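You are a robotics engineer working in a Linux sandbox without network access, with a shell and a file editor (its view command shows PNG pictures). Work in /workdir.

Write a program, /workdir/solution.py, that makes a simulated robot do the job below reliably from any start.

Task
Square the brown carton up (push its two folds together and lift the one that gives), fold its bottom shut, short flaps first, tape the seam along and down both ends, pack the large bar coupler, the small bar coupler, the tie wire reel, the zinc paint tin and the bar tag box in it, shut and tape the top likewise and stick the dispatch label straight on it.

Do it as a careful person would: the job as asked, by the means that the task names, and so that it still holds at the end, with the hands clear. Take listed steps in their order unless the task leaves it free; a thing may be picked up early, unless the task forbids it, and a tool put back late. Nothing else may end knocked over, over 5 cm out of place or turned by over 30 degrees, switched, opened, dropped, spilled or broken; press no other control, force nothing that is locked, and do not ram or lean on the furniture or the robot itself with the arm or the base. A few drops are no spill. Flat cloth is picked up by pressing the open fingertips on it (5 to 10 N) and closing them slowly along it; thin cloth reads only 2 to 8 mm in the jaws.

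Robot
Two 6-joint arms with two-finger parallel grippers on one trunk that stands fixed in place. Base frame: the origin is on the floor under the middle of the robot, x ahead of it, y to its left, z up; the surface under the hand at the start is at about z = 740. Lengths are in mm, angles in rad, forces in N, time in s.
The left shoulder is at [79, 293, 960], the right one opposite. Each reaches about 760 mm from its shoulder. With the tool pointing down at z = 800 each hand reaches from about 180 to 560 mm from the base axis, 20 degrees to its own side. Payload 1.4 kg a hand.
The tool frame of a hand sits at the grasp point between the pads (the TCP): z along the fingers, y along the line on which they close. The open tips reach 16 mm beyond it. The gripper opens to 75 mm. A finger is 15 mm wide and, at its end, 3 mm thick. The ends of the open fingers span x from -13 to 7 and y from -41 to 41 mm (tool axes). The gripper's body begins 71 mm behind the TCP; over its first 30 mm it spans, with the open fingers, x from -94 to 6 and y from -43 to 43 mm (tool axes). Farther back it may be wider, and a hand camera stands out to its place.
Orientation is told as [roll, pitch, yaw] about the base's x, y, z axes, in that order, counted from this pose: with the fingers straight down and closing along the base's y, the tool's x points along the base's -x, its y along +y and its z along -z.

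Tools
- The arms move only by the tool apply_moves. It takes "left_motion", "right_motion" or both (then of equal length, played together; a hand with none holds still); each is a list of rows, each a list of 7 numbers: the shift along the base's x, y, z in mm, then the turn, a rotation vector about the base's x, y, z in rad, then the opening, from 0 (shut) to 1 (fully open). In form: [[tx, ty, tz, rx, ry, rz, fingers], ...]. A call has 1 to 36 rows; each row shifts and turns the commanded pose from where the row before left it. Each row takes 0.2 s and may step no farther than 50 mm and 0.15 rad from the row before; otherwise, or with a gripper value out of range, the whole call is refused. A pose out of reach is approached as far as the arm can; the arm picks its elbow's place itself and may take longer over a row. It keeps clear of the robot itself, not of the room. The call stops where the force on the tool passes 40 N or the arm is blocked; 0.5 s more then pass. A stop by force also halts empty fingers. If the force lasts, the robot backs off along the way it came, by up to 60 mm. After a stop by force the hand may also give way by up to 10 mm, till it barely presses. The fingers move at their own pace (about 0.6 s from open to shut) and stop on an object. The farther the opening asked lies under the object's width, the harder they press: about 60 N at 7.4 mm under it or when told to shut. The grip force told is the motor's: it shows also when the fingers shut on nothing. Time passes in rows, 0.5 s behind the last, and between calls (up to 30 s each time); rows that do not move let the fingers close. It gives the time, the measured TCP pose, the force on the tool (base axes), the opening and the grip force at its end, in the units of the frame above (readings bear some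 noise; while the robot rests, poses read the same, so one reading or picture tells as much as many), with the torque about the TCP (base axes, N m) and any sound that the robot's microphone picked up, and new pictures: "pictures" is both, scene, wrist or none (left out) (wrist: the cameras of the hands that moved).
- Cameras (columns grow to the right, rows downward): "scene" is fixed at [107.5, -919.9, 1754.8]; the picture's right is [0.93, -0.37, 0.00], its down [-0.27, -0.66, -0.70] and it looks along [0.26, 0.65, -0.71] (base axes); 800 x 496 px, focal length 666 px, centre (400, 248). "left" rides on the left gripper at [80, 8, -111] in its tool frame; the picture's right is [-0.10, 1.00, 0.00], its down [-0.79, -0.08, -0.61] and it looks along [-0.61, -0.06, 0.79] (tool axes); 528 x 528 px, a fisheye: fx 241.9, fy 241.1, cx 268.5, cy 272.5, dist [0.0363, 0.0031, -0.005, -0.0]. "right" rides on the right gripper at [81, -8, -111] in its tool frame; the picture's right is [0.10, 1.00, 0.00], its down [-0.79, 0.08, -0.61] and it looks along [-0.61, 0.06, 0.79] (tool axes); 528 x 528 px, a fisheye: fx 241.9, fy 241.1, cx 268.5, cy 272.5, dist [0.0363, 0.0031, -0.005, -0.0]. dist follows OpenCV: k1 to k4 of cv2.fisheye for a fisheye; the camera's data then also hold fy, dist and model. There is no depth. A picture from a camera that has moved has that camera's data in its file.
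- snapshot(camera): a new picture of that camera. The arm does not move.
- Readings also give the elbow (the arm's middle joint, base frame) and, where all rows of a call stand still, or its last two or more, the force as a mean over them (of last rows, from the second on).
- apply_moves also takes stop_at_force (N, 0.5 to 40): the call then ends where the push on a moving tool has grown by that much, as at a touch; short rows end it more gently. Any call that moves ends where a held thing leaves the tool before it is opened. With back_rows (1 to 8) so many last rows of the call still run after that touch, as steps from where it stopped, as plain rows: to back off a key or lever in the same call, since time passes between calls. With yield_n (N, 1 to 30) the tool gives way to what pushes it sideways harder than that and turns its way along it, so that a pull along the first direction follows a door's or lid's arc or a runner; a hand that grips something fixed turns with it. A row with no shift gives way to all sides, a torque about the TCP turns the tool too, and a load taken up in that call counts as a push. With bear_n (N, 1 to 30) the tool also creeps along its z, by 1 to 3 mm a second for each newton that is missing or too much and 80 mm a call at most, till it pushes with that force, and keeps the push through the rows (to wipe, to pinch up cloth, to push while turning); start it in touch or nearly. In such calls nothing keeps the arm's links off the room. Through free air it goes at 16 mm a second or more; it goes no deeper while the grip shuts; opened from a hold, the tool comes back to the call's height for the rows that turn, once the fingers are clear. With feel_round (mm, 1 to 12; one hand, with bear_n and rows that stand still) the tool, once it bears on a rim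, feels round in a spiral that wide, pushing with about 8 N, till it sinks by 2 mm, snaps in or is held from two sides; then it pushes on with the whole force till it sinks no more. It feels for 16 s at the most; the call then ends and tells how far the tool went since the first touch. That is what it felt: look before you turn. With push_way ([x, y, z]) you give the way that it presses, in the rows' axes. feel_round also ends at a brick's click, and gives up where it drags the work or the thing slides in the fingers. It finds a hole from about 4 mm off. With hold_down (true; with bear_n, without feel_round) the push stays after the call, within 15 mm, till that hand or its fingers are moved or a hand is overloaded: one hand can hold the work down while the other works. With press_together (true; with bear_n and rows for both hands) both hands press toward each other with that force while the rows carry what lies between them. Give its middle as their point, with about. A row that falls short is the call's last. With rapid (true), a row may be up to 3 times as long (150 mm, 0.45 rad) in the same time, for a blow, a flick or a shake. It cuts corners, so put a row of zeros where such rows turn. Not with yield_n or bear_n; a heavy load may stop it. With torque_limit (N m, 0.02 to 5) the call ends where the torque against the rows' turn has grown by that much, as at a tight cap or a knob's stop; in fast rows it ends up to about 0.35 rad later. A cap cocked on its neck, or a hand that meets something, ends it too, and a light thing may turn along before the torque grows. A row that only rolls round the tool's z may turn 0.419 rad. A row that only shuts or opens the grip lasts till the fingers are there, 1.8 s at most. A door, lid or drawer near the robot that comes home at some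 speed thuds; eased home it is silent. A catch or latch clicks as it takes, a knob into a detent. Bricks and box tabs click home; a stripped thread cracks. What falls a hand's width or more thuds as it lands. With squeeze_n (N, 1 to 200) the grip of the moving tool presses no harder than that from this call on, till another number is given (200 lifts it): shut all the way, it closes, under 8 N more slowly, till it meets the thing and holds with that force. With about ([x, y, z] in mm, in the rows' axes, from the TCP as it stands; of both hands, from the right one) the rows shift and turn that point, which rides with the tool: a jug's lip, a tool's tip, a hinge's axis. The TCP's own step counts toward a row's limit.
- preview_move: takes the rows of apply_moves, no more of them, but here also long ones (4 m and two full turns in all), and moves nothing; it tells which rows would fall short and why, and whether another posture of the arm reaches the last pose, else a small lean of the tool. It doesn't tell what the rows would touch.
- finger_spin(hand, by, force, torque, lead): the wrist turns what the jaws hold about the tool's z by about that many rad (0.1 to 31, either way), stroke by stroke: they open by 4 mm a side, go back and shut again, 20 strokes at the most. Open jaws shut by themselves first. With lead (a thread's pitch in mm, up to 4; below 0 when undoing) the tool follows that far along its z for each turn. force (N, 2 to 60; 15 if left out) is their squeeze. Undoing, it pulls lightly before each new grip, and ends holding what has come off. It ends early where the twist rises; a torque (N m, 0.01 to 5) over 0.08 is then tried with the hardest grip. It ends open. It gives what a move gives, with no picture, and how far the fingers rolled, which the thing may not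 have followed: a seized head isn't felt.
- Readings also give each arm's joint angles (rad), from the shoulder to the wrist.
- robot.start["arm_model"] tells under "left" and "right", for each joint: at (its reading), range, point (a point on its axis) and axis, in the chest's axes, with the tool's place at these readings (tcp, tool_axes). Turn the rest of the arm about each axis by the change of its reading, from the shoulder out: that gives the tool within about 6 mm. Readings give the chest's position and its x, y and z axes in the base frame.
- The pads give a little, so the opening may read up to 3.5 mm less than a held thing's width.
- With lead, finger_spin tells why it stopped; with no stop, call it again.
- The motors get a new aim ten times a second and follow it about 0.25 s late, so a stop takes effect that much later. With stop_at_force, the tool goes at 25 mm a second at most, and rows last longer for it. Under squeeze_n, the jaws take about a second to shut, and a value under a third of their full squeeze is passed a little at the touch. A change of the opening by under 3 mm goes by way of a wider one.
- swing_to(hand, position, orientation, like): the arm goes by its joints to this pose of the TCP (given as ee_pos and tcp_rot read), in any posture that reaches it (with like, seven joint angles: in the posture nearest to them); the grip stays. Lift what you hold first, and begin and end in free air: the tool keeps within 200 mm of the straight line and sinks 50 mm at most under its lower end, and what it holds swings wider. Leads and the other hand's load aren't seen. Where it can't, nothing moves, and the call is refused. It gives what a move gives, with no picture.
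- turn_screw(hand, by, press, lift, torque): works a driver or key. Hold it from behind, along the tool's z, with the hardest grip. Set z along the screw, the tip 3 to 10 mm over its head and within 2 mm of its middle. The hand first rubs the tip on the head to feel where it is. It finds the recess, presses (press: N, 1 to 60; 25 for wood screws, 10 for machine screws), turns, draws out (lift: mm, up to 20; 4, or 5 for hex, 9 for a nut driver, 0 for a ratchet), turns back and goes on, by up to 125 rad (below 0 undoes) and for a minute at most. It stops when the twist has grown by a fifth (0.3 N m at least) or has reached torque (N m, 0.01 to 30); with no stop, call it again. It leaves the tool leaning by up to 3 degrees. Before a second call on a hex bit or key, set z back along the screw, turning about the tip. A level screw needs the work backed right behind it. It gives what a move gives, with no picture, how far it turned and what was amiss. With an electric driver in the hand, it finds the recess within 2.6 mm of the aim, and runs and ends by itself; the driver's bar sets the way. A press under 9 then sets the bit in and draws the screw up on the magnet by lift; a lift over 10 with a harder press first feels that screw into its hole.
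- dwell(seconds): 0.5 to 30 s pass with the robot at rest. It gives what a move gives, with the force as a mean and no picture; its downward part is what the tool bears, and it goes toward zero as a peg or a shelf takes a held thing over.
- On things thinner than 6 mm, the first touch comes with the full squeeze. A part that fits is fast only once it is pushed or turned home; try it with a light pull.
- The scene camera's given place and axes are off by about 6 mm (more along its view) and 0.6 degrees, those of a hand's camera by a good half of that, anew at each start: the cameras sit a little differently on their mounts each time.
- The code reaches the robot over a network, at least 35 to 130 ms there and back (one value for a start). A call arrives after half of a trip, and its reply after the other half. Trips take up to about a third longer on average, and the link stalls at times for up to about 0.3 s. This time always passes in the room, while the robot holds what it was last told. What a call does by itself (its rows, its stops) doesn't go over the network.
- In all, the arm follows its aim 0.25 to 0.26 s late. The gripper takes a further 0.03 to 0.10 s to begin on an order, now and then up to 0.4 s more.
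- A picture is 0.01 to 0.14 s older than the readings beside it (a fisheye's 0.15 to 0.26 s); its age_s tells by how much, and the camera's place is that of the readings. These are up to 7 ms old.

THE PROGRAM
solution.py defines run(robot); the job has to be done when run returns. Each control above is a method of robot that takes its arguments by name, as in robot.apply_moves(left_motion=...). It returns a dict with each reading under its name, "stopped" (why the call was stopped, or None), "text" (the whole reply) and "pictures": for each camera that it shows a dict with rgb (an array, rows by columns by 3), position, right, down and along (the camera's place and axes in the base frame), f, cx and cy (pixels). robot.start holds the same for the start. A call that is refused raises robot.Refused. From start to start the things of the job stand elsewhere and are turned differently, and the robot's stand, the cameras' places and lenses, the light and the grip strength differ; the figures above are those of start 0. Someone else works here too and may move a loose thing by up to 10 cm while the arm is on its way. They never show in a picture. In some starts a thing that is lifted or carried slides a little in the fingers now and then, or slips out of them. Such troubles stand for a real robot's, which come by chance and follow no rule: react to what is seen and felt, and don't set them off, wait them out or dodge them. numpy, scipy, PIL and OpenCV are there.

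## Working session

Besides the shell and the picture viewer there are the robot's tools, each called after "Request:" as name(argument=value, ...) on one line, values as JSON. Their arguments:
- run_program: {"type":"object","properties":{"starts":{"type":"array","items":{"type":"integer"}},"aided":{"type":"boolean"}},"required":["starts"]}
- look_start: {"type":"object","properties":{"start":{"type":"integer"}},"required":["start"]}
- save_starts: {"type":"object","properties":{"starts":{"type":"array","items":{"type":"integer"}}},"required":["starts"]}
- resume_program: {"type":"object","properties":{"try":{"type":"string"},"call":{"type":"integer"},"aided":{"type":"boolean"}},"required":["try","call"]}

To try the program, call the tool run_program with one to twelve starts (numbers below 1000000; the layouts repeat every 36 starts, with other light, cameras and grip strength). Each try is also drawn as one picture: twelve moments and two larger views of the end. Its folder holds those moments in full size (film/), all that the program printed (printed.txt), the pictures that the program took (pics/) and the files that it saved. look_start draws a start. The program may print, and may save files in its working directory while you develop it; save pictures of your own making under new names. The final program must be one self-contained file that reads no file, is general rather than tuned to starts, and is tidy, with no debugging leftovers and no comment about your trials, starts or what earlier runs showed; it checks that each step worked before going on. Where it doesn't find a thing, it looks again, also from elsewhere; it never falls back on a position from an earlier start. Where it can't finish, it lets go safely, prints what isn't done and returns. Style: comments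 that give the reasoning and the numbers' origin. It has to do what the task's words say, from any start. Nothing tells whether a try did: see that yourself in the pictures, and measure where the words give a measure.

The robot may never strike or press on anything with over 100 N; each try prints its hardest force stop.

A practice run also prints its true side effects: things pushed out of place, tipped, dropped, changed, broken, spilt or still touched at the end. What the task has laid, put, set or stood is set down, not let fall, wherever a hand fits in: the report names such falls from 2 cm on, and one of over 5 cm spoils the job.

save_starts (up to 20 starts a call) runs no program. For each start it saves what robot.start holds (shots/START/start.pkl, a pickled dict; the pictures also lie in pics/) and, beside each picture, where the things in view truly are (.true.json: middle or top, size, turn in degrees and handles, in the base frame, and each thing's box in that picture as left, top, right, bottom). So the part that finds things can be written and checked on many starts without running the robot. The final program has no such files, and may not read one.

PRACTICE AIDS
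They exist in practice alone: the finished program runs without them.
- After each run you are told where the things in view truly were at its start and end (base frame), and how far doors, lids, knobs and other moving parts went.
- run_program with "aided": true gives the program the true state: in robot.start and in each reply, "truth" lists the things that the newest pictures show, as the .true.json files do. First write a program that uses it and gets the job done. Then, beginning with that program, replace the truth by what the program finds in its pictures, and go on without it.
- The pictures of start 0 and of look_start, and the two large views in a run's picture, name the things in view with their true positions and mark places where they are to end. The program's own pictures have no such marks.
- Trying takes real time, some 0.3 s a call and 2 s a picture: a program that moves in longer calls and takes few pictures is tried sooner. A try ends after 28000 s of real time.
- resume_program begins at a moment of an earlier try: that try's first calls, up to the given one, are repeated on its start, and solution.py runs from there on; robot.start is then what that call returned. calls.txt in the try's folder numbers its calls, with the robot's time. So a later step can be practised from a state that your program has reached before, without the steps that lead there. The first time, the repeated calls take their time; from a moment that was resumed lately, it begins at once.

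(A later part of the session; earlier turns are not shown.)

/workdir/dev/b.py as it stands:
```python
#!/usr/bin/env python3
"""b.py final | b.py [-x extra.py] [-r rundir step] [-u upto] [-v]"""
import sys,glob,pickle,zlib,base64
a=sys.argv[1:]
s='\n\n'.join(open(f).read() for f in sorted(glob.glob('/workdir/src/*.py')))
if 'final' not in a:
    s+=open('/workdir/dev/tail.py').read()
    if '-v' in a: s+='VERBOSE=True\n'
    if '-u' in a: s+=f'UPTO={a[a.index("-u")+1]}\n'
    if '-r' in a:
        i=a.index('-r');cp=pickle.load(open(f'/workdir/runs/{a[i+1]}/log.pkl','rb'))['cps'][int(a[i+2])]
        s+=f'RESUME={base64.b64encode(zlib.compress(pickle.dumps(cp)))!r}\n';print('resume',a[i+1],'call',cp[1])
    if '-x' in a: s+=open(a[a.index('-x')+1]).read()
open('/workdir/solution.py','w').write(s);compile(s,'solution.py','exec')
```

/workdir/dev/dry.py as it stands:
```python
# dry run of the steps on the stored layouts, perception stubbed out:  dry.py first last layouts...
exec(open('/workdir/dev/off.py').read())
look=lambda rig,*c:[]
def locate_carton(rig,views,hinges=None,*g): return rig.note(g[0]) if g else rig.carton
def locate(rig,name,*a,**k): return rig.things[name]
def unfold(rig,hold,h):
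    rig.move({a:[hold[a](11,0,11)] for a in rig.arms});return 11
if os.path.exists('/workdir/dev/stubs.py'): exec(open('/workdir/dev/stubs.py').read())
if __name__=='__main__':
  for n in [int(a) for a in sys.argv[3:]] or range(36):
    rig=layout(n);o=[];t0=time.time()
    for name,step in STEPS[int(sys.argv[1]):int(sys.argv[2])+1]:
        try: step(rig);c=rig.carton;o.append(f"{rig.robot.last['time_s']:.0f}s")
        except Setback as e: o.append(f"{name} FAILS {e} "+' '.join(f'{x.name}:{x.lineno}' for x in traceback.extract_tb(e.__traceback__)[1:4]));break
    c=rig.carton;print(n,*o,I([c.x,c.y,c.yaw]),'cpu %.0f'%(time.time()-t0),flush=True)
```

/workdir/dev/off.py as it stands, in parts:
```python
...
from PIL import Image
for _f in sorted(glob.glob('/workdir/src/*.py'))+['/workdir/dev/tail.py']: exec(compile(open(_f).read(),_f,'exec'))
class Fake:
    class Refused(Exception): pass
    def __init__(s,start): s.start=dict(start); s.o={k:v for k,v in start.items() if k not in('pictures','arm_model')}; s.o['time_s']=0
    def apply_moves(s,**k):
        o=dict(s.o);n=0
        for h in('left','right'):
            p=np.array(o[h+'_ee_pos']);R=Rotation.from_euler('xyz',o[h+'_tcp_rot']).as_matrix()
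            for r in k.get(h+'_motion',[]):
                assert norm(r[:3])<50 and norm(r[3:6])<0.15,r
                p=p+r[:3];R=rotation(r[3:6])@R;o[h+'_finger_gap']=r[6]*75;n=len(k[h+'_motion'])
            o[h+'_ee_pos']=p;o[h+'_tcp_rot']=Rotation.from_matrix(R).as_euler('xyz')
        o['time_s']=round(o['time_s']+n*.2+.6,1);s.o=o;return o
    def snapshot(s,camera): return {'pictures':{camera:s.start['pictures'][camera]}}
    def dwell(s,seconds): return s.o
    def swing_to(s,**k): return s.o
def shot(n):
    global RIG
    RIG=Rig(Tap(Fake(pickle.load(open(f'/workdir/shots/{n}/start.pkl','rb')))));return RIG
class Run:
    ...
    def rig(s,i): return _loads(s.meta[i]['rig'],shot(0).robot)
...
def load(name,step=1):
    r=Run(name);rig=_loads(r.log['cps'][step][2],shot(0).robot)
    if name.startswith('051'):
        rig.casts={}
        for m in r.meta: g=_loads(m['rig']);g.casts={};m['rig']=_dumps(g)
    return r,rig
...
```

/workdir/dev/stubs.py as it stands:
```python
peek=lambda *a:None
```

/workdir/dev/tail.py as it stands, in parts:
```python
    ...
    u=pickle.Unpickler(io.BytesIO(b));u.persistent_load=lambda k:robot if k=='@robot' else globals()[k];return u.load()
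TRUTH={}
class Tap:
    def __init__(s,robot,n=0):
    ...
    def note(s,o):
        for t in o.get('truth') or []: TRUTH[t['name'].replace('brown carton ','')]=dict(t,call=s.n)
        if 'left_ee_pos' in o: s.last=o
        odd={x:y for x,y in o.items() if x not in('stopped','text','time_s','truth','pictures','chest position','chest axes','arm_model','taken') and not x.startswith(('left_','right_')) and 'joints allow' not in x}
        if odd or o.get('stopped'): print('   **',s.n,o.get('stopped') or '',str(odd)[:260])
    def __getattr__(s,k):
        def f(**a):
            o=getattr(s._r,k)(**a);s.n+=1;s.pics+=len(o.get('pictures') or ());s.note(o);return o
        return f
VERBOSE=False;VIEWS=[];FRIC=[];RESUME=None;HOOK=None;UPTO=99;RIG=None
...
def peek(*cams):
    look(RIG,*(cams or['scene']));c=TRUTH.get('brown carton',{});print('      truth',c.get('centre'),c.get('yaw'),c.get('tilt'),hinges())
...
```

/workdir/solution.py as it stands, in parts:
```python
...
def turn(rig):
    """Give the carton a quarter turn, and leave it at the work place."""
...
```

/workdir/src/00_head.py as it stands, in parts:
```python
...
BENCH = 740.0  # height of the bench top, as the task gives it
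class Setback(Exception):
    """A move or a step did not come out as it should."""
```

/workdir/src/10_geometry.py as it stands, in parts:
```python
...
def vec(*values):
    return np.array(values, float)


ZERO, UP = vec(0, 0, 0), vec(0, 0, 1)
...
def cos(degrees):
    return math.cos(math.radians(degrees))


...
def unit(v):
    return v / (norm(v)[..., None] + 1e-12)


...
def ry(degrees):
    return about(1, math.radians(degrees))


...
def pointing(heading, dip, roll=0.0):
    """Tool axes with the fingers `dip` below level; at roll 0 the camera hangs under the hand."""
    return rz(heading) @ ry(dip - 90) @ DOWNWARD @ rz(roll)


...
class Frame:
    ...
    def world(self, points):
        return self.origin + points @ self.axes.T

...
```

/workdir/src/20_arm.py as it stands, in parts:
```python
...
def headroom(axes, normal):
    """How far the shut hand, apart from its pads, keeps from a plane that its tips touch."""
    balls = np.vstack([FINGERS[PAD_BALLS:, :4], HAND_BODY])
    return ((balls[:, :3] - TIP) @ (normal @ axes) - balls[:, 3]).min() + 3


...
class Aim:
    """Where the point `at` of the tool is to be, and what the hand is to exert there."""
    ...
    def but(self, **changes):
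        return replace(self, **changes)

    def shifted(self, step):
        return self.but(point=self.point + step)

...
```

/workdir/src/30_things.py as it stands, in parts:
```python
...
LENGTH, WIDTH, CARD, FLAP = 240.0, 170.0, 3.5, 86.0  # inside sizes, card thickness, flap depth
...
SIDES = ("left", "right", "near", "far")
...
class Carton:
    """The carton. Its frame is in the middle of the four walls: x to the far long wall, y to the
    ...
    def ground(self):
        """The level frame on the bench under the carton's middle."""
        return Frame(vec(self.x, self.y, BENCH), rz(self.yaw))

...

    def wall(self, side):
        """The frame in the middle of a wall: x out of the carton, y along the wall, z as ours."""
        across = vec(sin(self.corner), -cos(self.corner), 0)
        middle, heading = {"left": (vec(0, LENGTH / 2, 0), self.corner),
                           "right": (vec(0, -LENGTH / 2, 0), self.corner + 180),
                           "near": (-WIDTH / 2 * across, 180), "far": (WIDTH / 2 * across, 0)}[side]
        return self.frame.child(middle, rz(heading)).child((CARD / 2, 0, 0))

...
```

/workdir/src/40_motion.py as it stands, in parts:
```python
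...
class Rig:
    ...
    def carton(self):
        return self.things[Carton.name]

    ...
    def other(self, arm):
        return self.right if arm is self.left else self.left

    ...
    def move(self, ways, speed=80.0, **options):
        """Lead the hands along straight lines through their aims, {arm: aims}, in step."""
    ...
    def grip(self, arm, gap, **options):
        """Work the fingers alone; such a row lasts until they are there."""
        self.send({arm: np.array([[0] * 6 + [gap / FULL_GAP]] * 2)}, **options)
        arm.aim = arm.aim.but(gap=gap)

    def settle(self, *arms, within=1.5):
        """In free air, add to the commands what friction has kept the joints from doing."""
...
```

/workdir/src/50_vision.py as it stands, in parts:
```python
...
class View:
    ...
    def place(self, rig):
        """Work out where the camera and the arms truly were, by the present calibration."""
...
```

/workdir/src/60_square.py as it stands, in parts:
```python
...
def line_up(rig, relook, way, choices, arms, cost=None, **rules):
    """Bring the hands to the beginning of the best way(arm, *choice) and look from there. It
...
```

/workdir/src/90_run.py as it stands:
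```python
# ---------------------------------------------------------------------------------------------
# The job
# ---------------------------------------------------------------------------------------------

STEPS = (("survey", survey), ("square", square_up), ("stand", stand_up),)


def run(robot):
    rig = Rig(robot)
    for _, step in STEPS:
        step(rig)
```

Request:
run_program(starts=[21,2,16], aided=true)

```text
start 21: the program ran to its end; ended at 4300 s after 2601 calls; force stops 0; side effects: none; picture: runs/054_start21/film.png
truly, at the start (base frame, mm): brown carton middle [460.0, -145.0, 742.0], turned -90.0 degrees; large bar coupler middle [342.0, 81.0, 756.0], turned -57.0 degrees; brown carton inside top [415.0, -145.0, 828.0], turned -90.0 degrees; small bar coupler middle [526.0, 136.0, 753.0], turned -130.0 degrees; tie wire reel middle [451.0, 119.0, 755.0], turned -91.0 degrees; zinc paint tin middle [421.0, 209.0, 760.0], turned -17.0 degrees; bar tag box middle [527.0, 251.0, 755.0], turned -142.0 degrees; dispatch label middle [605.0, 70.0, 815.0], turned -90.0 degrees; brown carton front bottom flap middle [366.0, -145.0, 742.0], turned to 0.0 degrees (shut 90.0, open 0.0); brown carton left bottom flap middle [370.0, -110.0, 749.0], turned to 0.0 degrees (shut 90.0, open 0.0); brown carton back bottom flap middle [366.0, -315.0, 752.0], turned to 0.0 degrees (shut 90.0, open 0.0); brown carton left wall middle [460.0, -110.0, 749.0], turned to 2.0 degrees (shut 90.0, open 0.0); brown carton back wall middle [460.0, -315.0, 752.0], turned to 178.0 degrees (shut 90.0, open 0.0); brown carton left top flap middle [550.0, -110.0, 749.0], turned to 0.0 degrees (shut 90.0, open 0.0); brown carton front top flap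 middle [554.0, -145.0, 742.0], turned to 0.0 degrees (shut 90.0, open 0.0); brown carton back top flap middle [554.0, -315.0, 752.0], turned to 0.0 degrees (shut 90.0, open 0.0)
truly, at the end (base frame, mm): brown carton middle [441.0, -81.0, 742.0], turned -81.0 degrees; large bar coupler middle [342.0, 81.0, 756.0], turned -57.0 degrees; brown carton inside top [397.0, -89.0, 828.0], turned -81.0 degrees; tie wire reel middle [451.0, 119.0, 755.0], turned -91.0 degrees; zinc paint tin middle [421.0, 209.0, 760.0], turned -17.0 degrees; bar tag box middle [527.0, 251.0, 755.0], turned -142.0 degrees; dispatch label middle [605.0, 70.0, 815.0], turned -90.0 degrees; brown carton right wall middle [470.0, -256.0, 807.0], turned to 49.3 degrees (shut 90.0, open 0.0); brown carton right bottom flap middle [381.0, -271.0, 807.0], turned to -0.1 degrees (shut 90.0, open 0.0); brown carton right top flap middle [559.0, -241.0, 807.0], turned to -0.1 degrees (shut 90.0, open 0.0); brown carton back wall middle [459.0, -191.0, 874.0], turned to 130.7 degrees (shut 90.0, open 0.0); brown carton back bottom flap middle [367.0, -206.0, 874.0], turned to 0.4 degrees (shut 90.0, open 0.0); brown carton back top flap middle [552.0, -175.0, 874.0], turned to 0.4 degrees (shut 90.0, open 0.0); red tape gun middle [504.0, -571.0, 769.0], turned 10.0 degrees; brown carton left wall middle [430.0, -16.0, 809.0], turned to 49.3 degrees (shut 90.0, open 0.0); brown carton left top flap middle [519.0, -2.0, 809.0], turned to 0.1 degrees (shut 90.0, open 0.0)
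truly, parts that move: brown carton front bottom flap turns from 90 (shut) to 0 (open) degrees: 0 at the start, 0 to 0.3 on the way, 0.2 at the end; brown carton left bottom flap turns from 90 (shut) to 0 (open) degrees: 0 at the start, 0 to 0 on the way, 0 at the end; brown carton back bottom flap turns from 90 (shut) to 0 (open) degrees: 0 at the start, 0 to 0.4 on the way, 0.4 at the end; brown carton left wall turns from 90 (shut) to 0 (open) degrees: 2 at the start, 2 to 134.4 on the way, 49.3 at the end; brown carton back wall turns from 90 (shut) to 0 (open) degrees: 178 at the start, 45.6 to 178 on the way, 130.7 at the end; brown carton left top flap turns from 90 (shut) to 0 (open) degrees: 0 at the start, 0 to 0.1 on the way, 0.1 at the end; brown carton front top flap turns from 90 (shut) to 0 (open) degrees: 0 at the start, 0 to 1.2 on the way, 0.6 at the end; brown carton back top flap turns from 90 (shut) to 0 (open) degrees: 0 at the start, 0 to 0.4 on the way, 0.4 at the end

start 2: the program ran to its end; ended at 131 s after 86 calls; force stops 0; side effects: none; picture: runs/054_start2/film.png
truly, at the start (base frame, mm): brown carton middle [410.0, -145.0, 742.0], turned -90.0 degrees; large bar coupler middle [311.0, 214.0, 756.0], turned -173.0 degrees; brown carton inside top [365.0, -145.0, 828.0], turned -90.0 degrees; small bar coupler middle [423.0, 61.0, 753.0], turned 125.0 degrees; tie wire reel middle [285.0, 31.0, 755.0], turned -175.0 degrees; zinc paint tin middle [405.0, 250.0, 760.0], turned 73.0 degrees; bar tag box middle [418.0, 147.0, 755.0], turned -172.0 degrees; dispatch label middle [555.0, 70.0, 815.0], turned -90.0 degrees; brown carton left bottom flap middle [320.0, -110.0, 749.0], turned to 0.0 degrees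 (shut 90.0, open 0.0); brown carton front bottom flap middle [316.0, -145.0, 742.0], turned to 0.0 degrees (shut 90.0, open 0.0); brown carton left wall middle [410.0, -110.0, 749.0], turned to 2.0 degrees (shut 90.0, open 0.0); brown carton left top flap middle [500.0, -110.0, 749.0], turned to 0.0 degrees (shut 90.0, open 0.0); brown carton back bottom flap middle [316.0, -315.0, 752.0], turned to 0.0 degrees (shut 90.0, open 0.0); brown carton front top flap middle [504.0, -145.0, 742.0], turned to 0.0 degrees (shut 90.0, open 0.0); brown carton back wall middle [410.0, -315.0, 752.0], turned to 178.0 degrees (shut 90.0, open 0.0); brown carton back top flap middle [504.0, -315.0, 752.0], turned to 0.0 degrees (shut 90.0, open 0.0)
truly, at the end (base frame, mm): brown carton middle [436.0, -160.0, 908.0], turned -76.0 degrees; large bar coupler middle [311.0, 214.0, 756.0], turned -173.0 degrees; small bar coupler middle [423.0, 61.0, 753.0], turned 125.0 degrees; tie wire reel middle [285.0, 31.0, 755.0], turned -175.0 degrees; zinc paint tin middle [405.0, 250.0, 760.0], turned 73.0 degrees; bar tag box middle [418.0, 147.0, 755.0], turned -172.0 degrees; dispatch label middle [555.0, 70.0, 815.0], turned -90.0 degrees; brown carton right wall middle [473.0, -303.0, 825.0], turned to 72.5 degrees (shut 90.0, open 0.0); brown carton right top flap middle [386.0, -325.0, 825.0], turned to 0.0 degrees (shut 90.0, open 0.0); brown carton right bottom flap middle [560.0, -281.0, 825.0], turned to 0.0 degrees (shut 90.0, open 0.0); brown carton front top flap middle [346.0, -184.0, 908.0], turned to 0.1 degrees (shut 90.0, open 0.0); brown carton back top flap middle [358.0, -233.0, 743.0], turned to 1.1 degrees (shut 90.0, open 0.0); brown carton front bottom flap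 middle [527.0, -137.0, 907.0], turned to 0.3 degrees (shut 90.0, open 0.0); brown carton back bottom flap middle [540.0, -187.0, 742.0], turned to 1.0 degrees (shut 90.0, open 0.0); red tape gun middle [454.0, -571.0, 769.0], turned 10.0 degrees; brown carton left wall middle [413.0, -67.0, 824.0], turned to 72.5 degrees (shut 90.0, open 0.0)
truly, parts that move: brown carton left bottom flap turns from 90 (shut) to 0 (open) degrees: 0 at the start, 0 to 0 on the way, 0 at the end; brown carton front bottom flap turns from 90 (shut) to 0 (open) degrees: 0 at the start, 0 to 0.3 on the way, 0.3 at the end; brown carton left wall turns from 90 (shut) to 0 (open) degrees: 2 at the start, 2 to 134.2 on the way, 72.5 at the end; brown carton left top flap turns from 90 (shut) to 0 (open) degrees: 0 at the start, 0 to 0 on the way, 0 at the end; brown carton back bottom flap turns from 90 (shut) to 0 (open) degrees: 0 at the start, 0 to 1 on the way, 1 at the end; brown carton front top flap turns from 90 (shut) to 0 (open) degrees: 0 at the start, 0 to 0.1 on the way, 0.1 at the end; brown carton back wall turns from 90 (shut) to 0 (open) degrees: 178 at the start, 45.8 to 178 on the way, 107.5 at the end; brown carton back top flap turns from 90 (shut) to 0 (open) degrees: 0 at the start, 0 to 1.1 on the way, 1.1 at the end

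start 16: the program ran to its end; ended at 133 s after 82 calls; force stops 0; side effects: none; picture: runs/054_start16/film.png
truly, at the start (base frame, mm): brown carton middle [510.0, -145.0, 742.0], turned -90.0 degrees; large bar coupler middle [389.0, 222.0, 756.0], turned 117.0 degrees; brown carton inside top [465.0, -145.0, 828.0], turned -90.0 degrees; small bar coupler middle [512.0, 241.0, 753.0], turned 137.0 degrees; tie wire reel middle [694.0, -44.0, 755.0], turned -109.0 degrees; zinc paint tin middle [548.0, 68.0, 760.0], turned -15.0 degrees; bar tag box middle [632.0, 194.0, 755.0], turned 104.0 degrees; dispatch label middle [655.0, 70.0, 815.0], turned -90.0 degrees; brown carton left bottom flap middle [420.0, -110.0, 749.0], turned to 0.0 degrees (shut 90.0, open 0.0); brown carton front bottom flap middle [416.0, -145.0, 742.0], turned to 0.0 degrees (shut 90.0, open 0.0); brown carton left wall middle [510.0, -110.0, 749.0], turned to 2.0 degrees (shut 90.0, open 0.0); brown carton back bottom flap middle [416.0, -315.0, 752.0], turned to 0.0 degrees (shut 90.0, open 0.0); brown carton back wall middle [510.0, -315.0, 752.0], turned to 178.0 degrees (shut 90.0, open 0.0); brown carton left top flap middle [600.0, -110.0, 749.0], turned to 0.0 degrees (shut 90.0, open 0.0); brown carton front top flap middle [604.0, -145.0, 742.0], turned to 0.0 degrees (shut 90.0, open 0.0); brown carton back top flap middle [604.0, -315.0, 752.0], turned to 0.0 degrees (shut 90.0, open 0.0)
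truly, at the end (base frame, mm): brown carton middle [451.0, -149.0, 908.0], turned -66.0 degrees; large bar coupler middle [389.0, 222.0, 756.0], turned 117.0 degrees; small bar coupler middle [512.0, 241.0, 753.0], turned 137.0 degrees; tie wire reel middle [694.0, -44.0, 755.0], turned -109.0 degrees; zinc paint tin middle [548.0, 68.0, 760.0], turned -15.0 degrees; bar tag box middle [632.0, 194.0, 755.0], turned 104.0 degrees; dispatch label middle [655.0, 70.0, 815.0], turned -90.0 degrees; brown carton right top flap middle [429.0, -319.0, 825.0], turned to 0.3 degrees (shut 90.0, open 0.0); brown carton right wall middle [511.0, -282.0, 825.0], turned to 72.9 degrees (shut 90.0, open 0.0); brown carton front top flap middle [365.0, -187.0, 908.0], turned to 0.1 degrees (shut 90.0, open 0.0); brown carton right bottom flap middle [593.0, -246.0, 826.0], turned to -0.0 degrees (shut 90.0, open 0.0); brown carton back top flap middle [385.0, -232.0, 743.0], turned to 1.1 degrees (shut 90.0, open 0.0); brown carton back wall middle [471.0, -194.0, 742.0], turned to 107.1 degrees (shut 90.0, open 0.0); brown carton front bottom flap middle [536.0, -110.0, 908.0], turned to 0.5 degrees (shut 90.0, open 0.0); brown carton back bottom flap middle [557.0, -156.0, 742.0], turned to 0.4 degrees (shut 90.0, open 0.0); brown carton left top flap middle [329.0, -97.0, 824.0], turned to 0.1 degrees (shut 90.0, open 0.0)
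truly, parts that move: brown carton left bottom flap turns from 90 (shut) to 0 (open) degrees: 0 at the start, 0 to 0 on the way, 0 at the end; brown carton front bottom flap turns from 90 (shut) to 0 (open) degrees: 0 at the start, 0 to 0.5 on the way, 0.5 at the end; brown carton left wall turns from 90 (shut) to 0 (open) degrees: 2 at the start, 2 to 134.8 on the way, 72.9 at the end; brown carton back bottom flap turns from 90 (shut) to 0 (open) degrees: 0 at the start, 0 to 0.4 on the way, 0.4 at the end; brown carton back wall turns from 90 (shut) to 0 (open) degrees: 178 at the start, 45.2 to 178 on the way, 107.1 at the end; brown carton left top flap turns from 90 (shut) to 0 (open) degrees: 0 at the start, 0 to 0.1 on the way, 0.1 at the end; brown carton front top flap turns from 90 (shut) to 0 (open) degrees: 0 at the start, 0 to 0.1 on the way, 0.1 at the end; brown carton back top flap turns from 90 (shut) to 0 (open) degrees: 0 at the start, 0 to 1.1 on the way, 1.1 at the end
```

```bash
cd /workdir; sed -n '/== 1/,$p' runs/054_start2/out.txt | grep -v "^ [0-9]* unfold" | cut -c1-170 | head -70; echo; sed -n '/== 2/,$p' runs/054_start21/out.txt | cut -c1-170| head -24; rm -rf runs/054_start21/pics runs/054_start21/log.pkl; df -h . | tail -1
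```

```text
== 1 square call 38 t 44.3 pics 27 cpu 12 wall 112
  match 0.95 1.00 244 [ 408.1 -229.3   -0.3    2.    -0.    -0.    -0.     0. ] [-0.8  0.1 -0.2  0. ]
 50 square_up l at 412,-25,741 lag 3,-0,1 0,-1,0 F 0,2,-1 gap 0.0
 50 square_up r at 383,-256,916 lag -1,5,3 1,-0,1 F 1,-0,2 gap 0.0
 52 square_up r at 377,-273,894 lag -7,-12,-19 -5,2,-0 F -0,-1,0 gap 0.0
 52 square_up l at 406,-31,747 lag -3,-6,3 -1,-0,-1 F -1,1,-1 gap 0.0
 53 square_up l at 406,-11,772 lag -3,3,-3 0,1,-0 F 1,-0,0 gap 0.0
 53 square_up r at 382,-358,946 lag -2,-1,1 -0,-0,0 F -1,2,-1 gap 0.0
  match 0.95 0.98 364 [ 409.4 -180.4   -2.4   72.8    0.    -0.    -0.    -0. ] [-5.1  0.5  0.   0.4]
== 2 stand call 56 t 84.3 pics 32 cpu 14 wall 186
  match 0.94 0.86 193 [ 409.4 -177.6   -2.5   72.8    0.    -0.    -0.    -0. ] [-2.5  3.9  0.  -0. ]
  turn dict_values([(80, 90, 15, -80), (66, 66, 15, 140)])
 60 turn l at 405,-21,823 lag -1,1,-2 0,0,0 F 1,-1,-1 gap 0.0
 60 turn r at 389,-331,825 lag -3,0,-0 0,0,0 F 0,-1,-1 gap 0.0
 61 settle l at 405,-21,822 lag -1,2,-3 0,1,0 F -0,0,0 gap 0.0
 61 settle r at 393,-331,825 lag 1,1,0 -0,-0,-0 F -0,-2,0 gap 0.0
 62 settle l at 406,-22,823 lag -1,1,-2 0,0,0 F 1,-0,-1 gap 0.0
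 63 turn l at 406,-57,830 lag 1,-4,5 -1,-1,-0 F 0,7,-1 gap 0.0
 63 turn r at 396,-302,826 lag 2,-0,1 -1,-1,0 F -0,-5,-1 gap 0.0
 64 turn l at 429,-48,924 lag -0,-2,3 -0,-1,-0 F -1,6,-1 gap 0.0
 64 turn r at 452,-290,923 lag 1,4,2 -0,-0,0 F 1,-3,-2 gap 0.0
      truth [374.0, -149.0, 860.0] -84.0 55 bbf=0 fbf=0 lbf=0 rbf=-0 btf=0? ftf=0? ltf=0 rtf=-0 bw=108 lw=72 rw=72
 66 turn l at 427,-49,929 lag -2,-3,7 -1,-1,-1 F -1,5,1 gap 0.0
 66 turn r at 450,-292,919 lag -1,2,-2 -1,-0,0 F 2,-8,-1 gap 0.0
      truth [375.0, -157.0, 990.0] -81.0 143 bbf=0 fbf=0 lbf=0 rbf=-0 btf=0 ftf=0? ltf=0 rtf=-0 bw=109 lw=71 rw=71
 68 turn l at 428,-17,888 lag 1,-1,2 -0,-0,0 F -0,-0,-1 gap 0.0
 68 turn r at 454,-324,888 lag 0,-0,2 -0,-1,-0 F -0,1,0 gap 0.0
  match 0.50 0.11 395 [ 396.5 -207.8   14.    78.3    0.     0.     0.    -0. ] [-7.2 -5.8  2.5  0.2]
  match 0.78 0.23 505 [ 448.2 -210.1   15.6   84.2    0.    -0.    -0.    -0. ] [  0.3 -12.1  -4.6   0.6]
  match 0.57 0.11 342 [ 427.2 -173.8  -42.2   76.9   -0.    -0.     0.    -0. ] [-3.2  2.  -1.7 -0.3]
  match 0.76 0.29 267 [ 447.5 -209.5   15.    81.5    0.    -0.    -0.     0. ] [-3.2 -2.2  0.2 -0.2]
  match 0.62 0.16 413 [ 419.6 -165.8  -59.2   72.1    0.    -0.    -0.     0. ] [-3.8 -4.8 -6.1  0.5]
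  match 0.77 0.25 325 [ 448.8 -213.9   14.8   78.4    0.    -0.    -0.    -0. ] [-1.  -0.5  1.3 -0.2]
  match 0.58 0.19 349 [ 424.4 -168.3  -19.4   75.5   -0.     0.    -0.     0. ] [-1.1  3.1 -0.2  0.1]
  match 0.78 0.59 259 [ 432.3 -148.7   14.1   84.4    0.    -0.     0.     0. ] [-8.   5.5  6.8 -0.3]
SETBACK the carton does not look as it should ['stand_up:1689', 'turn:1680', 'locate_carton:1417']
 83  l at 341,8,1125 lag 2,-1,0 -0,0,0 F -1,0,0 gap 0.0
 83  r at 454,-325,888 lag 1,-1,2 -0,-1,-0 F -1,0,-0 gap 0.0
      truth [436.0, -160.0, 908.0] -76.0 180 bbf=1 fbf=0 lbf=0? rbf=0 btf=1 ftf=0 ltf=0? rtf=0 bw=108? lw=72 rw=72

== 2 stand call 59 t 93.8 pics 34 cpu 17 wall 208
  match 0.97 0.88 147 [ 454.  -177.1   -1.7   71.4   -0.     0.     0.    -0. ] [-2.1  2.5  0.3 -0. ]
  turn dict_values([(90, 90, 15, 0), (66, 66, 15, 100)])
 63 turn l at 447,-21,821 lag -1,1,-3 0,0,0 F 1,-0,-1 gap 0.0
 63 turn r at 438,-330,823 lag -2,1,-1 -0,-0,-0 F 0,-0,1 gap 0.0
 64 settle l at 448,-21,823 lag -0,1,-1 0,0,0 F 1,0,-0 gap 0.0
 64 settle r at 438,-330,823 lag -2,1,-1 0,0,-0 F -1,-1,-0 gap 0.0
 65 settle l at 449,-23,825 lag 0,-0,1 -0,-0,0 F -1,2,0 gap 0.0
 65 settle r at 440,-332,826 lag 1,-1,1 -0,-0,0 F -0,-0,0 gap 0.0
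 66 turn l at 447,-58,830 lag -0,-5,6 -1,-1,-1 F -0,6,0 gap 0.0
 66 turn r at 441,-299,826 lag 1,2,2 0,0,0 F 0,-7,-2 gap 0.0
 67 turn l at 428,-50,923 lag -2,-4,2 -0,-0,-1 F 0,4,-1 gap 0.0
 67 turn r at 450,-291,925 lag -0,3,4 1,1,0 F -1,-4,0 gap 0.0
      truth [449.0, -149.0, 836.0] -85.0 3 bbf=0 fbf=0 lbf=0 rbf=-0 btf=0? ftf=0? ltf=0 rtf=-0 bw=108 lw=72 rw=72
 69 turn l at 425,-57,934 lag -4,-11,13 -1,-2,-2 F -1,2,1 gap 0.0
 69 turn r at 449,-287,920 lag -2,7,-1 -0,1,2 F 1,-1,-1 gap 0.0
      truth [382.0, -136.0, 842.0] -77.0 44 bbf=0 fbf=0 lbf=0 rbf=0 btf=0? ftf=0? ltf=0 rtf=-0 bw=122 lw=58 rw=58
 71 turn l at 428,-16,888 lag 1,0,2 -0,0,-0 F 0,-0,-1 gap 0.0
 71 turn r at 454,-326,889 lag 1,-2,2 -0,-0,0 F 0,1,-0 gap 0.0
  match 0.66 0.13 387 [ 410.3 -110.5  -60.6   68.3   -0.     0.    -0.    -0. ] [-0.5 -5.  -1.3  0.2]
  match 0.95 0.88 376 [ 435.8 -139.9    7.3   65.    -0.     0.     0.    -0. ] [ 0.1 -3.4  1.9  1.6]
  match 0.96 0.87 134 [ 433.6 -138.2    7.8   65.    -0.     0.     0.    -0. ] [-2.3  0.7  0.5 -0. ]
  turn dict_values([(90, 90, 15, 20), (66, 66, 15, 100)])
 78 turn l at 402,14,818 lag -0,0,-2 0,0,-0 F 1,-0,-0 gap 0.0
/dev/vda        252G  2.4G   79G   3% /
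```

```bash
cd /workdir; cat dev/pic.py; python3 - <<'E'
import pickle
for r in ('054_start2','054_start16'):
    print([(i,m['camera'][0],m['call']) for i,m in enumerate(pickle.load(open(f'/workdir/runs/{r}/log.pkl','rb'))['views'])][26:])
E
```

```text
# pic.py run first last cols width : logged views with the carton model as known just after
exec(open('/workdir/dev/off.py').read())
r=Run(sys.argv[1]);n=len(r.meta);sel=eval(sys.argv[2]);ims=[];names=[]
for i in sel:
    i%=n;v=r.view(i);ims.append(v.rgb.copy());names.append(f"{i} c{r.meta[i]['call']}")
mont(ims,int(sys.argv[3]),int(sys.argv[4]),names)
[(26, 's', 38), (27, 'l', 40), (28, 'r', 41), (29, 's', 54), (30, 'l', 55), (31, 'r', 56), (32, 'l', 58), (33, 'r', 59), (34, 's', 65), (35, 's', 67), (36, 's', 69), (37, 'l', 70), (38, 'r', 71), (39, 'l', 73), (40, 's', 74), (41, 'l', 76), (42, 's', 77), (43, 'l', 79), (44, 's', 80), (45, 'l', 82), (46, 's', 83), (47, 'l', 84), (48, 'r', 85), (49, 's', 86)]
[(26, 'r', 38), (27, 's', 51), (28, 'l', 52), (29, 'r', 53), (30, 'l', 55), (31, 'r', 56), (32, 's', 61), (33, 's', 63), (34, 's', 65), (35, 'l', 66), (36, 'r', 67), (37, 'l', 69), (38, 's', 70), (39, 'l', 72), (40, 's', 73), (41, 'l', 75), (42, 's', 76), (43, 'l', 78), (44, 's', 79), (45, 'l', 80), (46, 'r', 81), (47, 's', 82)]
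```

```bash
cd /workdir
python3 - <<'E'
p='/workdir/dev/tail.py';s=open(p).read()
s=s.replace("""        def f(**a):
            o=getattr""","""        def f(**a):
            if time.time()-T0>LIMIT: raise RuntimeError('watchdog')
            o=getattr""").replace("TRUTH={}\n","TRUTH={};T0=time.time();LIMIT=900\n",1)
open(p,'w').write(s)
p='/workdir/dev/b.py';s=open(p).read()
s=s.replace("    if '-u' in a:","    if '-t' in a: s+=f'LIMIT={a[a.index(\"-t\")+1]}\\n'\n    if '-u' in a:")
s=s.replace("if 'final' not in a:","if 'final' in a: s=''.join(l for l in s.splitlines(True) if not l.rstrip().endswith('# DEV'))\nelse:")
open(p,'w').write(s)
p='/workdir/dev/off.py';s=open(p).read()
s=s.replace("class Fake:","LIMIT=1e9\nclass Fake:",1)
open(p,'w').write(s)
E
cat > src/62_turn.py <<'E'
# ---------------------------------------------------------------------------------------------
# Carrying and turning the carton
# ---------------------------------------------------------------------------------------------

HANG = 60.0  # so far above its centre of gravity the carton hangs, between two fingertips


def tipped(carton):
    """The carton after a quarter turn away from the robot."""
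    if carton.lying:
        return replace(carton, lying=False)
    return replace(carton, lying=True, corner=180 - carton.corner,
                   upper=carton.lower, lower=carton.upper)


def pivot(carton, arm, offset):
    """The point of an end wall that lies by `offset` from the centre of gravity. Shutting the
    flaps at one mouth moves that centre by 14 mm toward the other."""
    wall = carton.wall(arm.name)
    shift = 14 * (min(carton.lower) > 45) - 14 * (min(carton.upper) > 45)
    # A little toward the sharp corners, the tips press the carton square instead of flat.
    aside = 0.45 * (90 - carton.corner)
    return wall.world(vec(CARD / 2 + 2, aside, shift) + (offset @ wall.axes) * (0, 1, 1))


def carrying_way(carton, goal, arm, first, second, dip, roll):
    """Take the carton by its ends, lift it and set it down as `goal`. Taken on the side that is to
    come up, it swings round by its own weight. `first` and `second` are the fingers' headings."""
    outward = [arm.side * each.ground.axes[:, 1] for each in (carton, goal)]
    tips = carton.lying != goal.lying
    start = pivot(carton, arm, HANG * (-carton.ground.axes[:, 0] if tips else UP))
    take = Aim(start, pointing(carton.yaw - arm.side * first, dip, roll))
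    put = Aim(pivot(goal, arm, HANG * UP), pointing(goal.yaw - arm.side * second, dip, roll))
    high = BENCH + math.hypot(tips * (start[2] - BENCH), put.point[2] - BENCH) + 15
    return [take.shifted(30 * outward[0]), take, take.shifted((15 + 15 * tips) * UP),
            put.shifted((high - put.point[2]) * UP), put, put.shifted(30 * outward[1])]


def carrying_choices(carton, goal, arm):
    """Those with which nothing but a corner of the tips touches the wall."""
    def clear(each, heading, dip, roll):
        axes, normal = pointing(each.yaw - arm.side * heading, dip, roll), each.wall(arm.name).axes[:, 0]
        return headroom(axes, normal) > 6 and -normal @ axes[:, 2] < cos(12)
    headings = range(30, 111, 10)
    return [(first, second, dip, roll) for dip in (5, 15, 25, 35) for roll in range(-180, 180, 30)
            for second in headings if clear(goal, second, dip, roll)
            for first in headings if abs(first - second) < 35 and clear(carton, first, dip, roll)]


def carry(rig, place, tip):
    """Bring the carton to a place (x, y, yaw), with or without a quarter turn."""
    def there(carton):
        return replace(carton, x=place[0], y=place[1], yaw=place[2])

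    def goal():
        return replace(there(tipped(rig.carton) if tip else rig.carton), corner=90)

    def way(arm, *choice):
        return carrying_way(rig.carton, goal(), arm, *choice)

    chosen = line_up(rig, partial(locate_carton, rig), way,
                     lambda arm: carrying_choices(rig.carton, goal(), arm), rig.arms,
                     lambda first, second, dip, roll: (abs(first - 75) + abs(second - 75) + dip) / 8,
                     ignore=("carton",), beside=False)
    print("  carry", chosen.values())  # DEV
    ways = {arm: way(arm, *chosen[arm]) for arm in rig.arms}
    rig.move({arm: ways[arm][:1] for arm in rig.arms})
    rig.settle(*rig.arms, within=3)
    # The carton weighs 1.1 N, and a tip slides on card at about half of what it presses with.
    held = {arm: [aim.but(force=5 * unit(facing.point - aim.point) + 0.55 * UP)
                  for aim, facing in zip(ways[arm], ways[rig.other(arm)])] for arm in rig.arms}
    rig.move({arm: [ways[arm][1], held[arm][1]] for arm in rig.arms}, 35)
    rig.move({arm: held[arm][2:4] for arm in rig.arms}, 50)
    peek("scene")  # DEV
    rig.move({arm: [held[arm][4], *ways[arm][4:]] for arm in rig.arms}, 30)
    before = rig.carton
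    after = rig.note(there(tipped(before) if tip else before))
    locate_carton(rig, look(rig, "scene", "left", "right"), (5, 0, 0, 0, 0), after, there(before))
    peek("scene")  # DEV


def work_place(rig):
    return 440, -170, 5


def stand_up(rig):
    carry(rig, work_place(rig), True)
    if rig.carton.lying:
        raise Setback("the carton fell back")
E
python3 dev/dry.py 1 2 0 1 2 3 4 6 9 13 16 20 27 33; python3 - <<'E'
exec(open('/workdir/dev/off.py').read())
c=Carton(400,-170,0,True,72);r=shot(0)
for a in r.arms: print(a.name,c.wall(a.name).origin,pivot(c,a,vec(-60,0,0)))
E
python3 dev/b.py -v -r 054_start2 2
```

```text
  carry dict_values([(70, 70, 25, -120), (70, 60, 15, -180)])
0 24s 39s 440,-170,5 cpu 2
  carry dict_values([(70, 70, 25, -30), (70, 60, 15, 120)])
1 24s 38s 440,-170,5 cpu 2
  carry dict_values([(70, 70, 15, -60), (70, 60, 15, -180)])
2 24s 40s 440,-170,5 cpu 2
  carry dict_values([(70, 70, 15, -90), (80, 60, 15, 150)])
3 34s 50s 440,-170,5 cpu 2
  carry dict_values([(70, 70, 15, -90), (70, 60, 15, -180)])
4 24s 40s 440,-170,5 cpu 2
  carry dict_values([(70, 70, 25, -120), (70, 60, 15, -180)])
6 34s 49s 440,-170,5 cpu 3
  carry dict_values([(70, 70, 15, -90), (60, 60, 15, -180)])
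9 33s 48s 440,-170,5 cpu 2
  carry dict_values([(60, 70, 5, -60), (70, 60, 15, 0)])
13 24s 40s 440,-170,5 cpu 1
  carry dict_values([(70, 80, 15, -120), (70, 60, 15, -180)])
16 25s 39s 440,-170,5 cpu 2
  carry dict_values([(80, 70, 25, -120), (70, 60, 15, -180)])
20 33s 50s 440,-170,5 cpu 4
  carry dict_values([(70, 70, 5, -60), (70, 60, 15, 0)])
27 24s 39s 440,-170,5 cpu 2
  carry dict_values([(90, 70, 25, -120), (70, 60, 15, -180)])
33 24s 41s 440,-170,5 cpu 2
left [400.  -48.3 824.9] [340.  -42.3 818.3]
right [ 400.  -291.7  823.8] [ 340.  -297.7  830.3]
resume 054_start2 call 56
```

Request:
resume_program(try="054_start2", call=56, aided=true)

```text
start 2: the program ran to its end; ended at 124 s after 26 calls; force stops 0; side effects: none; picture: runs/055_start2/film.png
truly, at the start (base frame, mm): brown carton middle [410.0, -145.0, 742.0], turned -90.0 degrees; large bar coupler middle [311.0, 214.0, 756.0], turned -173.0 degrees; brown carton inside top [365.0, -145.0, 828.0], turned -90.0 degrees; small bar coupler middle [423.0, 61.0, 753.0], turned 125.0 degrees; tie wire reel middle [285.0, 31.0, 755.0], turned -175.0 degrees; zinc paint tin middle [405.0, 250.0, 760.0], turned 73.0 degrees; bar tag box middle [418.0, 147.0, 755.0], turned -172.0 degrees; dispatch label middle [555.0, 70.0, 815.0], turned -90.0 degrees; brown carton left bottom flap middle [320.0, -110.0, 749.0], turned to 0.0 degrees (shut 90.0, open 0.0); brown carton front bottom flap middle [316.0, -145.0, 742.0], turned to 0.0 degrees (shut 90.0, open 0.0); brown carton left wall middle [410.0, -110.0, 749.0], turned to 2.0 degrees (shut 90.0, open 0.0); brown carton left top flap middle [500.0, -110.0, 749.0], turned to 0.0 degrees (shut 90.0, open 0.0); brown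 carton back bottom flap middle [316.0, -315.0, 752.0], turned to 0.0 degrees (shut 90.0, open 0.0); brown carton front top flap middle [504.0, -145.0, 742.0], turned to 0.0 degrees (shut 90.0, open 0.0); brown carton back wall middle [410.0, -315.0, 752.0], turned to 178.0 degrees (shut 90.0, open 0.0); brown carton back top flap middle [504.0, -315.0, 752.0], turned to 0.0 degrees (shut 90.0, open 0.0)
truly, at the end (base frame, mm): brown carton middle [347.0, -179.0, 876.0], turned -87.0 degrees; large bar coupler middle [311.0, 214.0, 756.0], turned -173.0 degrees; brown carton inside top [434.0, -174.0, 921.0], turned -87.0 degrees; small bar coupler middle [423.0, 61.0, 753.0], turned 125.0 degrees; tie wire reel middle [285.0, 31.0, 755.0], turned -175.0 degrees; zinc paint tin middle [405.0, 250.0, 760.0], turned 73.0 degrees; bar tag box middle [418.0, 147.0, 755.0], turned -172.0 degrees; dispatch label middle [555.0, 70.0, 815.0], turned -90.0 degrees; brown carton right bottom flap middle [440.0, -291.0, 966.0], turned to 1.4 degrees (shut 90.0, open 0.0); brown carton right wall middle [441.0, -292.0, 876.0], turned to 92.6 degrees (shut 90.0, open 0.0); brown carton front bottom flap middle [347.0, -179.0, 970.0], turned to 0.3 degrees (shut 90.0, open 0.0); brown carton right top flap middle [440.0, -292.0, 787.0], turned to -0.0 degrees (shut 90.0, open 0.0); brown carton left bottom flap middle [426.0, -50.0, 966.0], turned to 1.5 degrees (shut 90.0, open 0.0); brown carton back bottom flap middle [520.0, -161.0, 970.0], turned to 0.0 degrees (shut 90.0, open 0.0); brown carton back wall middle [520.0, -161.0, 876.0], turned to 87.4 degrees (shut 90.0, open 0.0); brown carton left wall middle [426.0, -49.0, 876.0], turned to 92.6 degrees (shut 90.0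, open 0.0)
truly, parts that move: brown carton left bottom flap turns from 90 (shut) to 0 (open) degrees: 0 at the start, 0 to 4.2 on the way, 1.5 at the end; brown carton front bottom flap turns from 90 (shut) to 0 (open) degrees: 0 at the start, 0 to 0.3 on the way, 0.3 at the end; brown carton left wall turns from 90 (shut) to 0 (open) degrees: 2 at the start, 2 to 134.2 on the way, 92.6 at the end; brown carton left top flap turns from 90 (shut) to 0 (open) degrees: 0 at the start, 0 to 0 on the way, 0 at the end; brown carton back bottom flap turns from 90 (shut) to 0 (open) degrees: 0 at the start, 0 to 0 on the way, 0 at the end; brown carton front top flap turns from 90 (shut) to 0 (open) degrees: 0 at the start, 0 to 0.7 on the way, 0.7 at the end; brown carton back wall turns from 90 (shut) to 0 (open) degrees: 178 at the start, 45.8 to 178 on the way, 87.4 at the end; brown carton back top flap turns from 90 (shut) to 0 (open) degrees: 0 at the start, 0 to 0 on the way, 0 at the end
```

```bash
cd /workdir; cat > dev/o <<'E'
#!/bin/bash
# o [pattern] : out.txt of the latest run
n=$(ls /workdir/runs | sort | tail -1 | cut -d_ -f1)
for d in /workdir/runs/${n}_*; do echo "# $(basename $d)"; if [ -n "$1" ]; then grep -E "$1|SETBACK|Error|\*\*" $d/out.txt; else cat $d/out.txt; fi | cut -c1-200; done; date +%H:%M
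E
chmod +x dev/o; dev/o
```

```text
# 055_start2
== 2 stand call 56 t 84.7 pics 0 cpu 1 wall 0
  match 0.93 0.86 307 [ 410.2 -180.5   -2.8   72.8    0.    -0.    -0.    -0. ] [ 0.8 -0.2 -0.3  0. ]
  carry dict_values([(70, 70, 15, -60), (70, 60, 15, -180)])
 60 carry l at 359,-19,820 lag 1,1,1 -0,0,0 F 0,-0,0 gap 0.0
 60 carry r at 342,-335,831 lag -1,-0,1 0,0,-0 F 0,-2,-1 gap 0.0
 61 carry l at 354,-53,821 lag -2,-3,2 -1,-0,-1 F -0,4,-0 gap 0.0
 61 carry r at 344,-303,832 lag -1,2,2 0,0,0 F -0,-4,-1 gap 0.0
 62 carry l at 425,-48,965 lag -4,-3,-2 -0,-0,-1 F -0,5,-2 gap 0.0
 62 carry r at 450,-292,973 lag -1,3,1 0,0,1 F 1,-6,-1 gap 0.0
      truth [339.0, -186.0, 916.0] -86.0 96 bbf=0 fbf=0 lbf=4 rbf=2 btf=0? ftf=0? ltf=0 rtf=-0 bw=88 lw=92 rw=92
 64 carry l at 427,-14,934 lag 1,1,-2 -0,0,0 F 1,0,1 gap 0.0
 64 carry r at 453,-325,938 lag -1,-0,1 -0,-0,-0 F -1,0,-1 gap 0.0
  match 0.84 0.43 503 [ 433.1 -171.1    3.3   79.6    0.     0.    -0.     0. ] [ 6.2 -4.7  0.2  1.8]
  match 0.65 0.17 451 [ 453.9 -186.7   25.1   79.6    0.     0.    -0.     0. ] [ 2.2 -2.  -1.  -0.6]
  match 0.88 0.65 319 [ 432.3 -158.2    3.4   83.4   -0.    -0.    -0.    -0. ] [-7.   5.4 -5.4  0.9]
  match 0.65 0.45 281 [ 483.5 -185.1    4.5   76.7    0.    -0.    -0.     0. ] [ 2.8  6.9  5.5 -0.5]
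  match 0.90 0.56 412 [ 434.7 -164.8    1.4   87.2   -0.     0.    -0.    -0. ] [-0.9  2.  -1.   5.7]
  match 0.67 0.18 300 [ 467.1 -189.8   -1.7   76.2    0.    -0.    -0.    -0. ] [-2.6  4.1 -0.1  0.1]
  match 0.87 0.45 360 [ 433.1 -171.3    3.3   80.6    0.     0.    -0.     0. ] [-1.6 -2.4 -3.8  1.3]
  match 0.66 0.37 293 [ 483.7 -184.8    3.6   77.4    0.     0.    -0.     0. ] [-2.9 -0.  -0.5 -1.8]
SETBACK the carton does not look as it should ['stand_up:1690', 'carry:1681', 'locate_carton:1417']
 79  l at 306,-127,1028 lag -2,-0,1 -0,0,0 F -1,1,-0 gap 0.0
 79  r at 453,-325,938 lag -1,-0,1 -0,-0,0 F -1,2,-0 gap 0.0
      truth [347.0, -179.0, 876.0] -87.0 90 bbf=0 fbf=0 lbf=2 rbf=1 btf=0? ftf=1? ltf=0? rtf=-0 bw=87 lw=93 rw=93
07:39
```

```bash
cd /workdir; python3 - <<'E'
p='/workdir/src/62_turn.py';s=open(p).read()
s=s.replace('''    before = rig.carton
    after = rig.note(there(tipped(before) if tip else before))
    locate_carton(rig, look(rig, "scene", "left", "right"), (5, 0, 0, 0, 0), after, there(before))
''','''    guesses = there(rig.carton), rig.note(goal())
    locate_carton(rig, look(rig, "scene", "left", "right"), (8, 0, 0, 0, 0), *guesses)
''')
open(p,'w').write(s)
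p='/workdir/src/90_run.py';s=open(p).read()
s=s.replace('("stand", stand_up),','("stand", stand_up), ("fold", fold_in),')
open(p,'w').write(s)
E
cat > src/64_flaps.py <<'E'
# ---------------------------------------------------------------------------------------------
# Folding the flaps
# ---------------------------------------------------------------------------------------------

LEVER = 62.0  # so far from its crease a flap is handled
SET = 0.55  # a flap springs back to this share of the angle to which it was bent


def on_short_flap(carton, arm, across, heading, dip, angle, push=0.0, off=0.0):
    """The shut fingertips on the outside of the short flap at the arm's end. Deep in the carton
    the fingers stand 10 degrees off the flap, with their flat side to it."""
    flap, steep = carton.flap(arm.name, angle), max(dip, angle - 80)
    heading += (90 - heading) * min((steep - dip) / (80 - dip), 1)
    return Aim(flap(5 + off, -arm.side * across, LEVER),
               pointing(carton.yaw - arm.side * heading, steep), force=-push * flap.axes[:, 0])


def short_flap_way(carton, depths, arm, *choice):
    """In to the arm's depth and back out to 100 degrees. A crease resists most at 60 degrees, and
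    less once it has broken."""
    at, start = partial(on_short_flap, carton, arm, *choice), carton.upper[SIDES.index(arm.name)]
    fresh = ((0, 12, 32, 60, 80, 100, 165), (0.5, 3, 5, 6.5, 5.5, 3, 4.6))
    pushes = fresh if start < 30 else ((start, 165), (0.5, 4.6))
    angles = np.r_[np.linspace(start, 100, 11), np.linspace(100, depths[arm.name], 8)[1:]]
    return ([at(start, off=25)] + [at(a, np.interp(a, *pushes)) for a in angles]
            + [at(a, (a - SET * angles[-1]) / 20) for a in angles[:9:-2][1:]] + [at(100, 1)])


SHORT_FLAP_CHOICES = list(itertools.product((-40, -30, -20), range(50, 101, 5), (15, 22, 30)))


def on_long_flap(carton, side, dip, angle, push=0.0, gap=0.0, off=0.0):
    """The left hand's pinch on the left end of a long flap, 28 mm deep. It pushes down, and as the
    crease resists with up to 0.6 N m, it twists, too."""
    sign = 1 if side == "far" else -1
    point = carton.flap(side, angle)(0, sign * (LENGTH / 2 - 28 + off), LEVER)
    return Aim(point, carton.ground.axes @ ry(-sign * angle) @ pointing(-90, dip), gap, -push * UP,
               torque=-sign * 0.09 * push * min(angle / 60, 1) * carton.ground.axes[:, 1])


def long_flap_way(carton, side, dip):
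    """Beyond 82 degrees the lower finger would meet the end wall."""
    at, start = partial(on_long_flap, carton, side, dip), carton.upper[SIDES.index(side)]
    return [at(start, gap=45, off=55), at(start, gap=45),
            *[at(a, 5.5) for a in np.linspace(start, 82, 12)], at(65, 3), at(45),
            at(45, gap=26), at(45, gap=26, off=55)]


LONG_FLAP_CHOICES = [(dip,) for dip in range(-12, 25, 6)]


def fold_long_flap(rig, side):
    left = rig.left

    def way(_, dip):
        return long_flap_way(rig.carton, side, dip)

    chosen = line_up(rig, lambda views: locate_carton(rig, views + look(rig, "scene"), (3, 0, 0, 3, 3)),
                     way, LONG_FLAP_CHOICES, [left], lambda dip: abs(dip) / 4, ignore=("carton",))
    print("  long", side, chosen[left])  # DEV
    aims = way(left, *chosen[left])
    rig.move({left: aims[:2]})
    rig.grip(left, 0)
    rig.move({left: aims[2:-4]}, 60)
    peek()  # DEV
    rig.move({left: aims[-4:-2]}, 60)
    rig.grip(left, aims[-1].gap)
    rig.move({left: aims[-1:]})
    rig.note(rig.carton.folded(**{side: 44}))


def fold_in(rig, packed=False):
    """Fold the short flaps of the upper mouth in, and break the creases of the long ones.

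    The long flaps pass the short ones only if these lie level, and so they stay only after being
    bent almost against the wall. Over the goods there is no room for that: there the right hand
    holds its flap down until the first long flap locks it."""
    left, right = rig.arms
    depths = {"left": 165, "right": 112 if packed else 165}

    def way(arm, *choice):
        return short_flap_way(rig.carton, depths, arm, *choice)

    chosen = line_up(rig, lambda views: locate_carton(rig, views + look(rig, "scene"), (3, 3, 3, 0, 0)),
                     way, SHORT_FLAP_CHOICES, rig.arms,
                     lambda across, heading, dip: (abs(across + 30) + abs(heading - 90) - dip) / 4,
                     ignore=("carton",), beside=False)
    print("  short", chosen.values())  # DEV
    ways = {arm: way(arm, *chosen[arm]) for arm in rig.arms}
    rig.move({arm: ways[arm][:12] for arm in rig.arms}, 45)
    peek()  # DEV
    rig.move({arm: ways[arm][12:19] for arm in rig.arms}, 45)
    peek()  # DEV
    rig.move({arm: ways[arm][19:] for arm in rig.arms}, 70)
    rig.move({left: [on_short_flap(rig.carton, left, *chosen[left], a, off=15) for a in (90, 50, 10)]})
    rig.note(rig.carton.folded(left=90, right=90))
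    fold_long_flap(rig, "far")
    rig.move({right: [on_short_flap(rig.carton, right, *chosen[right], a, off=15)
                      for a in (90, 50, 10, -10)]})
    fold_long_flap(rig, "near")
    locate_carton(rig, look(rig, "scene", "left", "right"), (3, 0, 0, 10, 10))
    peek()  # DEV
    if min(rig.carton.upper[2:]) < 36:
        raise Setback("a long flap has sprung back")
E
python3 - <<'E'
p='/workdir/src/30_things.py';s=open(p).read()
s=s.replace('''    def wall(self, side):''','''    def folded(self, **angles):
        return replace(self, upper=tuple(map(angles.get, SIDES, self.upper)))

    def wall(self, side):''')
open(p,'w').write(s)
E
python3 dev/dry.py 1 3 0 1 2 3 4 | grep -v carry; python3 dev/b.py -v -r 054_start2 2
```

```text
0 24s stand FAILS the carton fell back stand_up:88 440,-170,5 cpu 2
1 24s stand FAILS the carton fell back stand_up:88 440,-170,5 cpu 2
2 24s stand FAILS the carton fell back stand_up:88 440,-170,5 cpu 2
3 34s stand FAILS the carton fell back stand_up:88 440,-170,5 cpu 2
4 24s stand FAILS the carton fell back stand_up:88 440,-170,5 cpu 2
resume 054_start2 call 56
```

```bash
cd /workdir; sed -i 's/rig.note(g\[0\]) if g/rig.note(g[-1]) if g/' dev/dry.py; python3 dev/dry.py 1 3 0 1 2 | grep -v carry
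```

```text
0 24s 39s fold FAILS the left hand has no room (-282 mm at best) fold_in:84 line_up:9 best:137 440,-170,5 cpu 2
1 24s 38s fold FAILS the left hand has no room (-282 mm at best) fold_in:84 line_up:9 best:137 440,-170,5 cpu 2
2 24s 40s fold FAILS the left hand has no room (-282 mm at best) fold_in:84 line_up:9 best:137 440,-170,5 cpu 3
```

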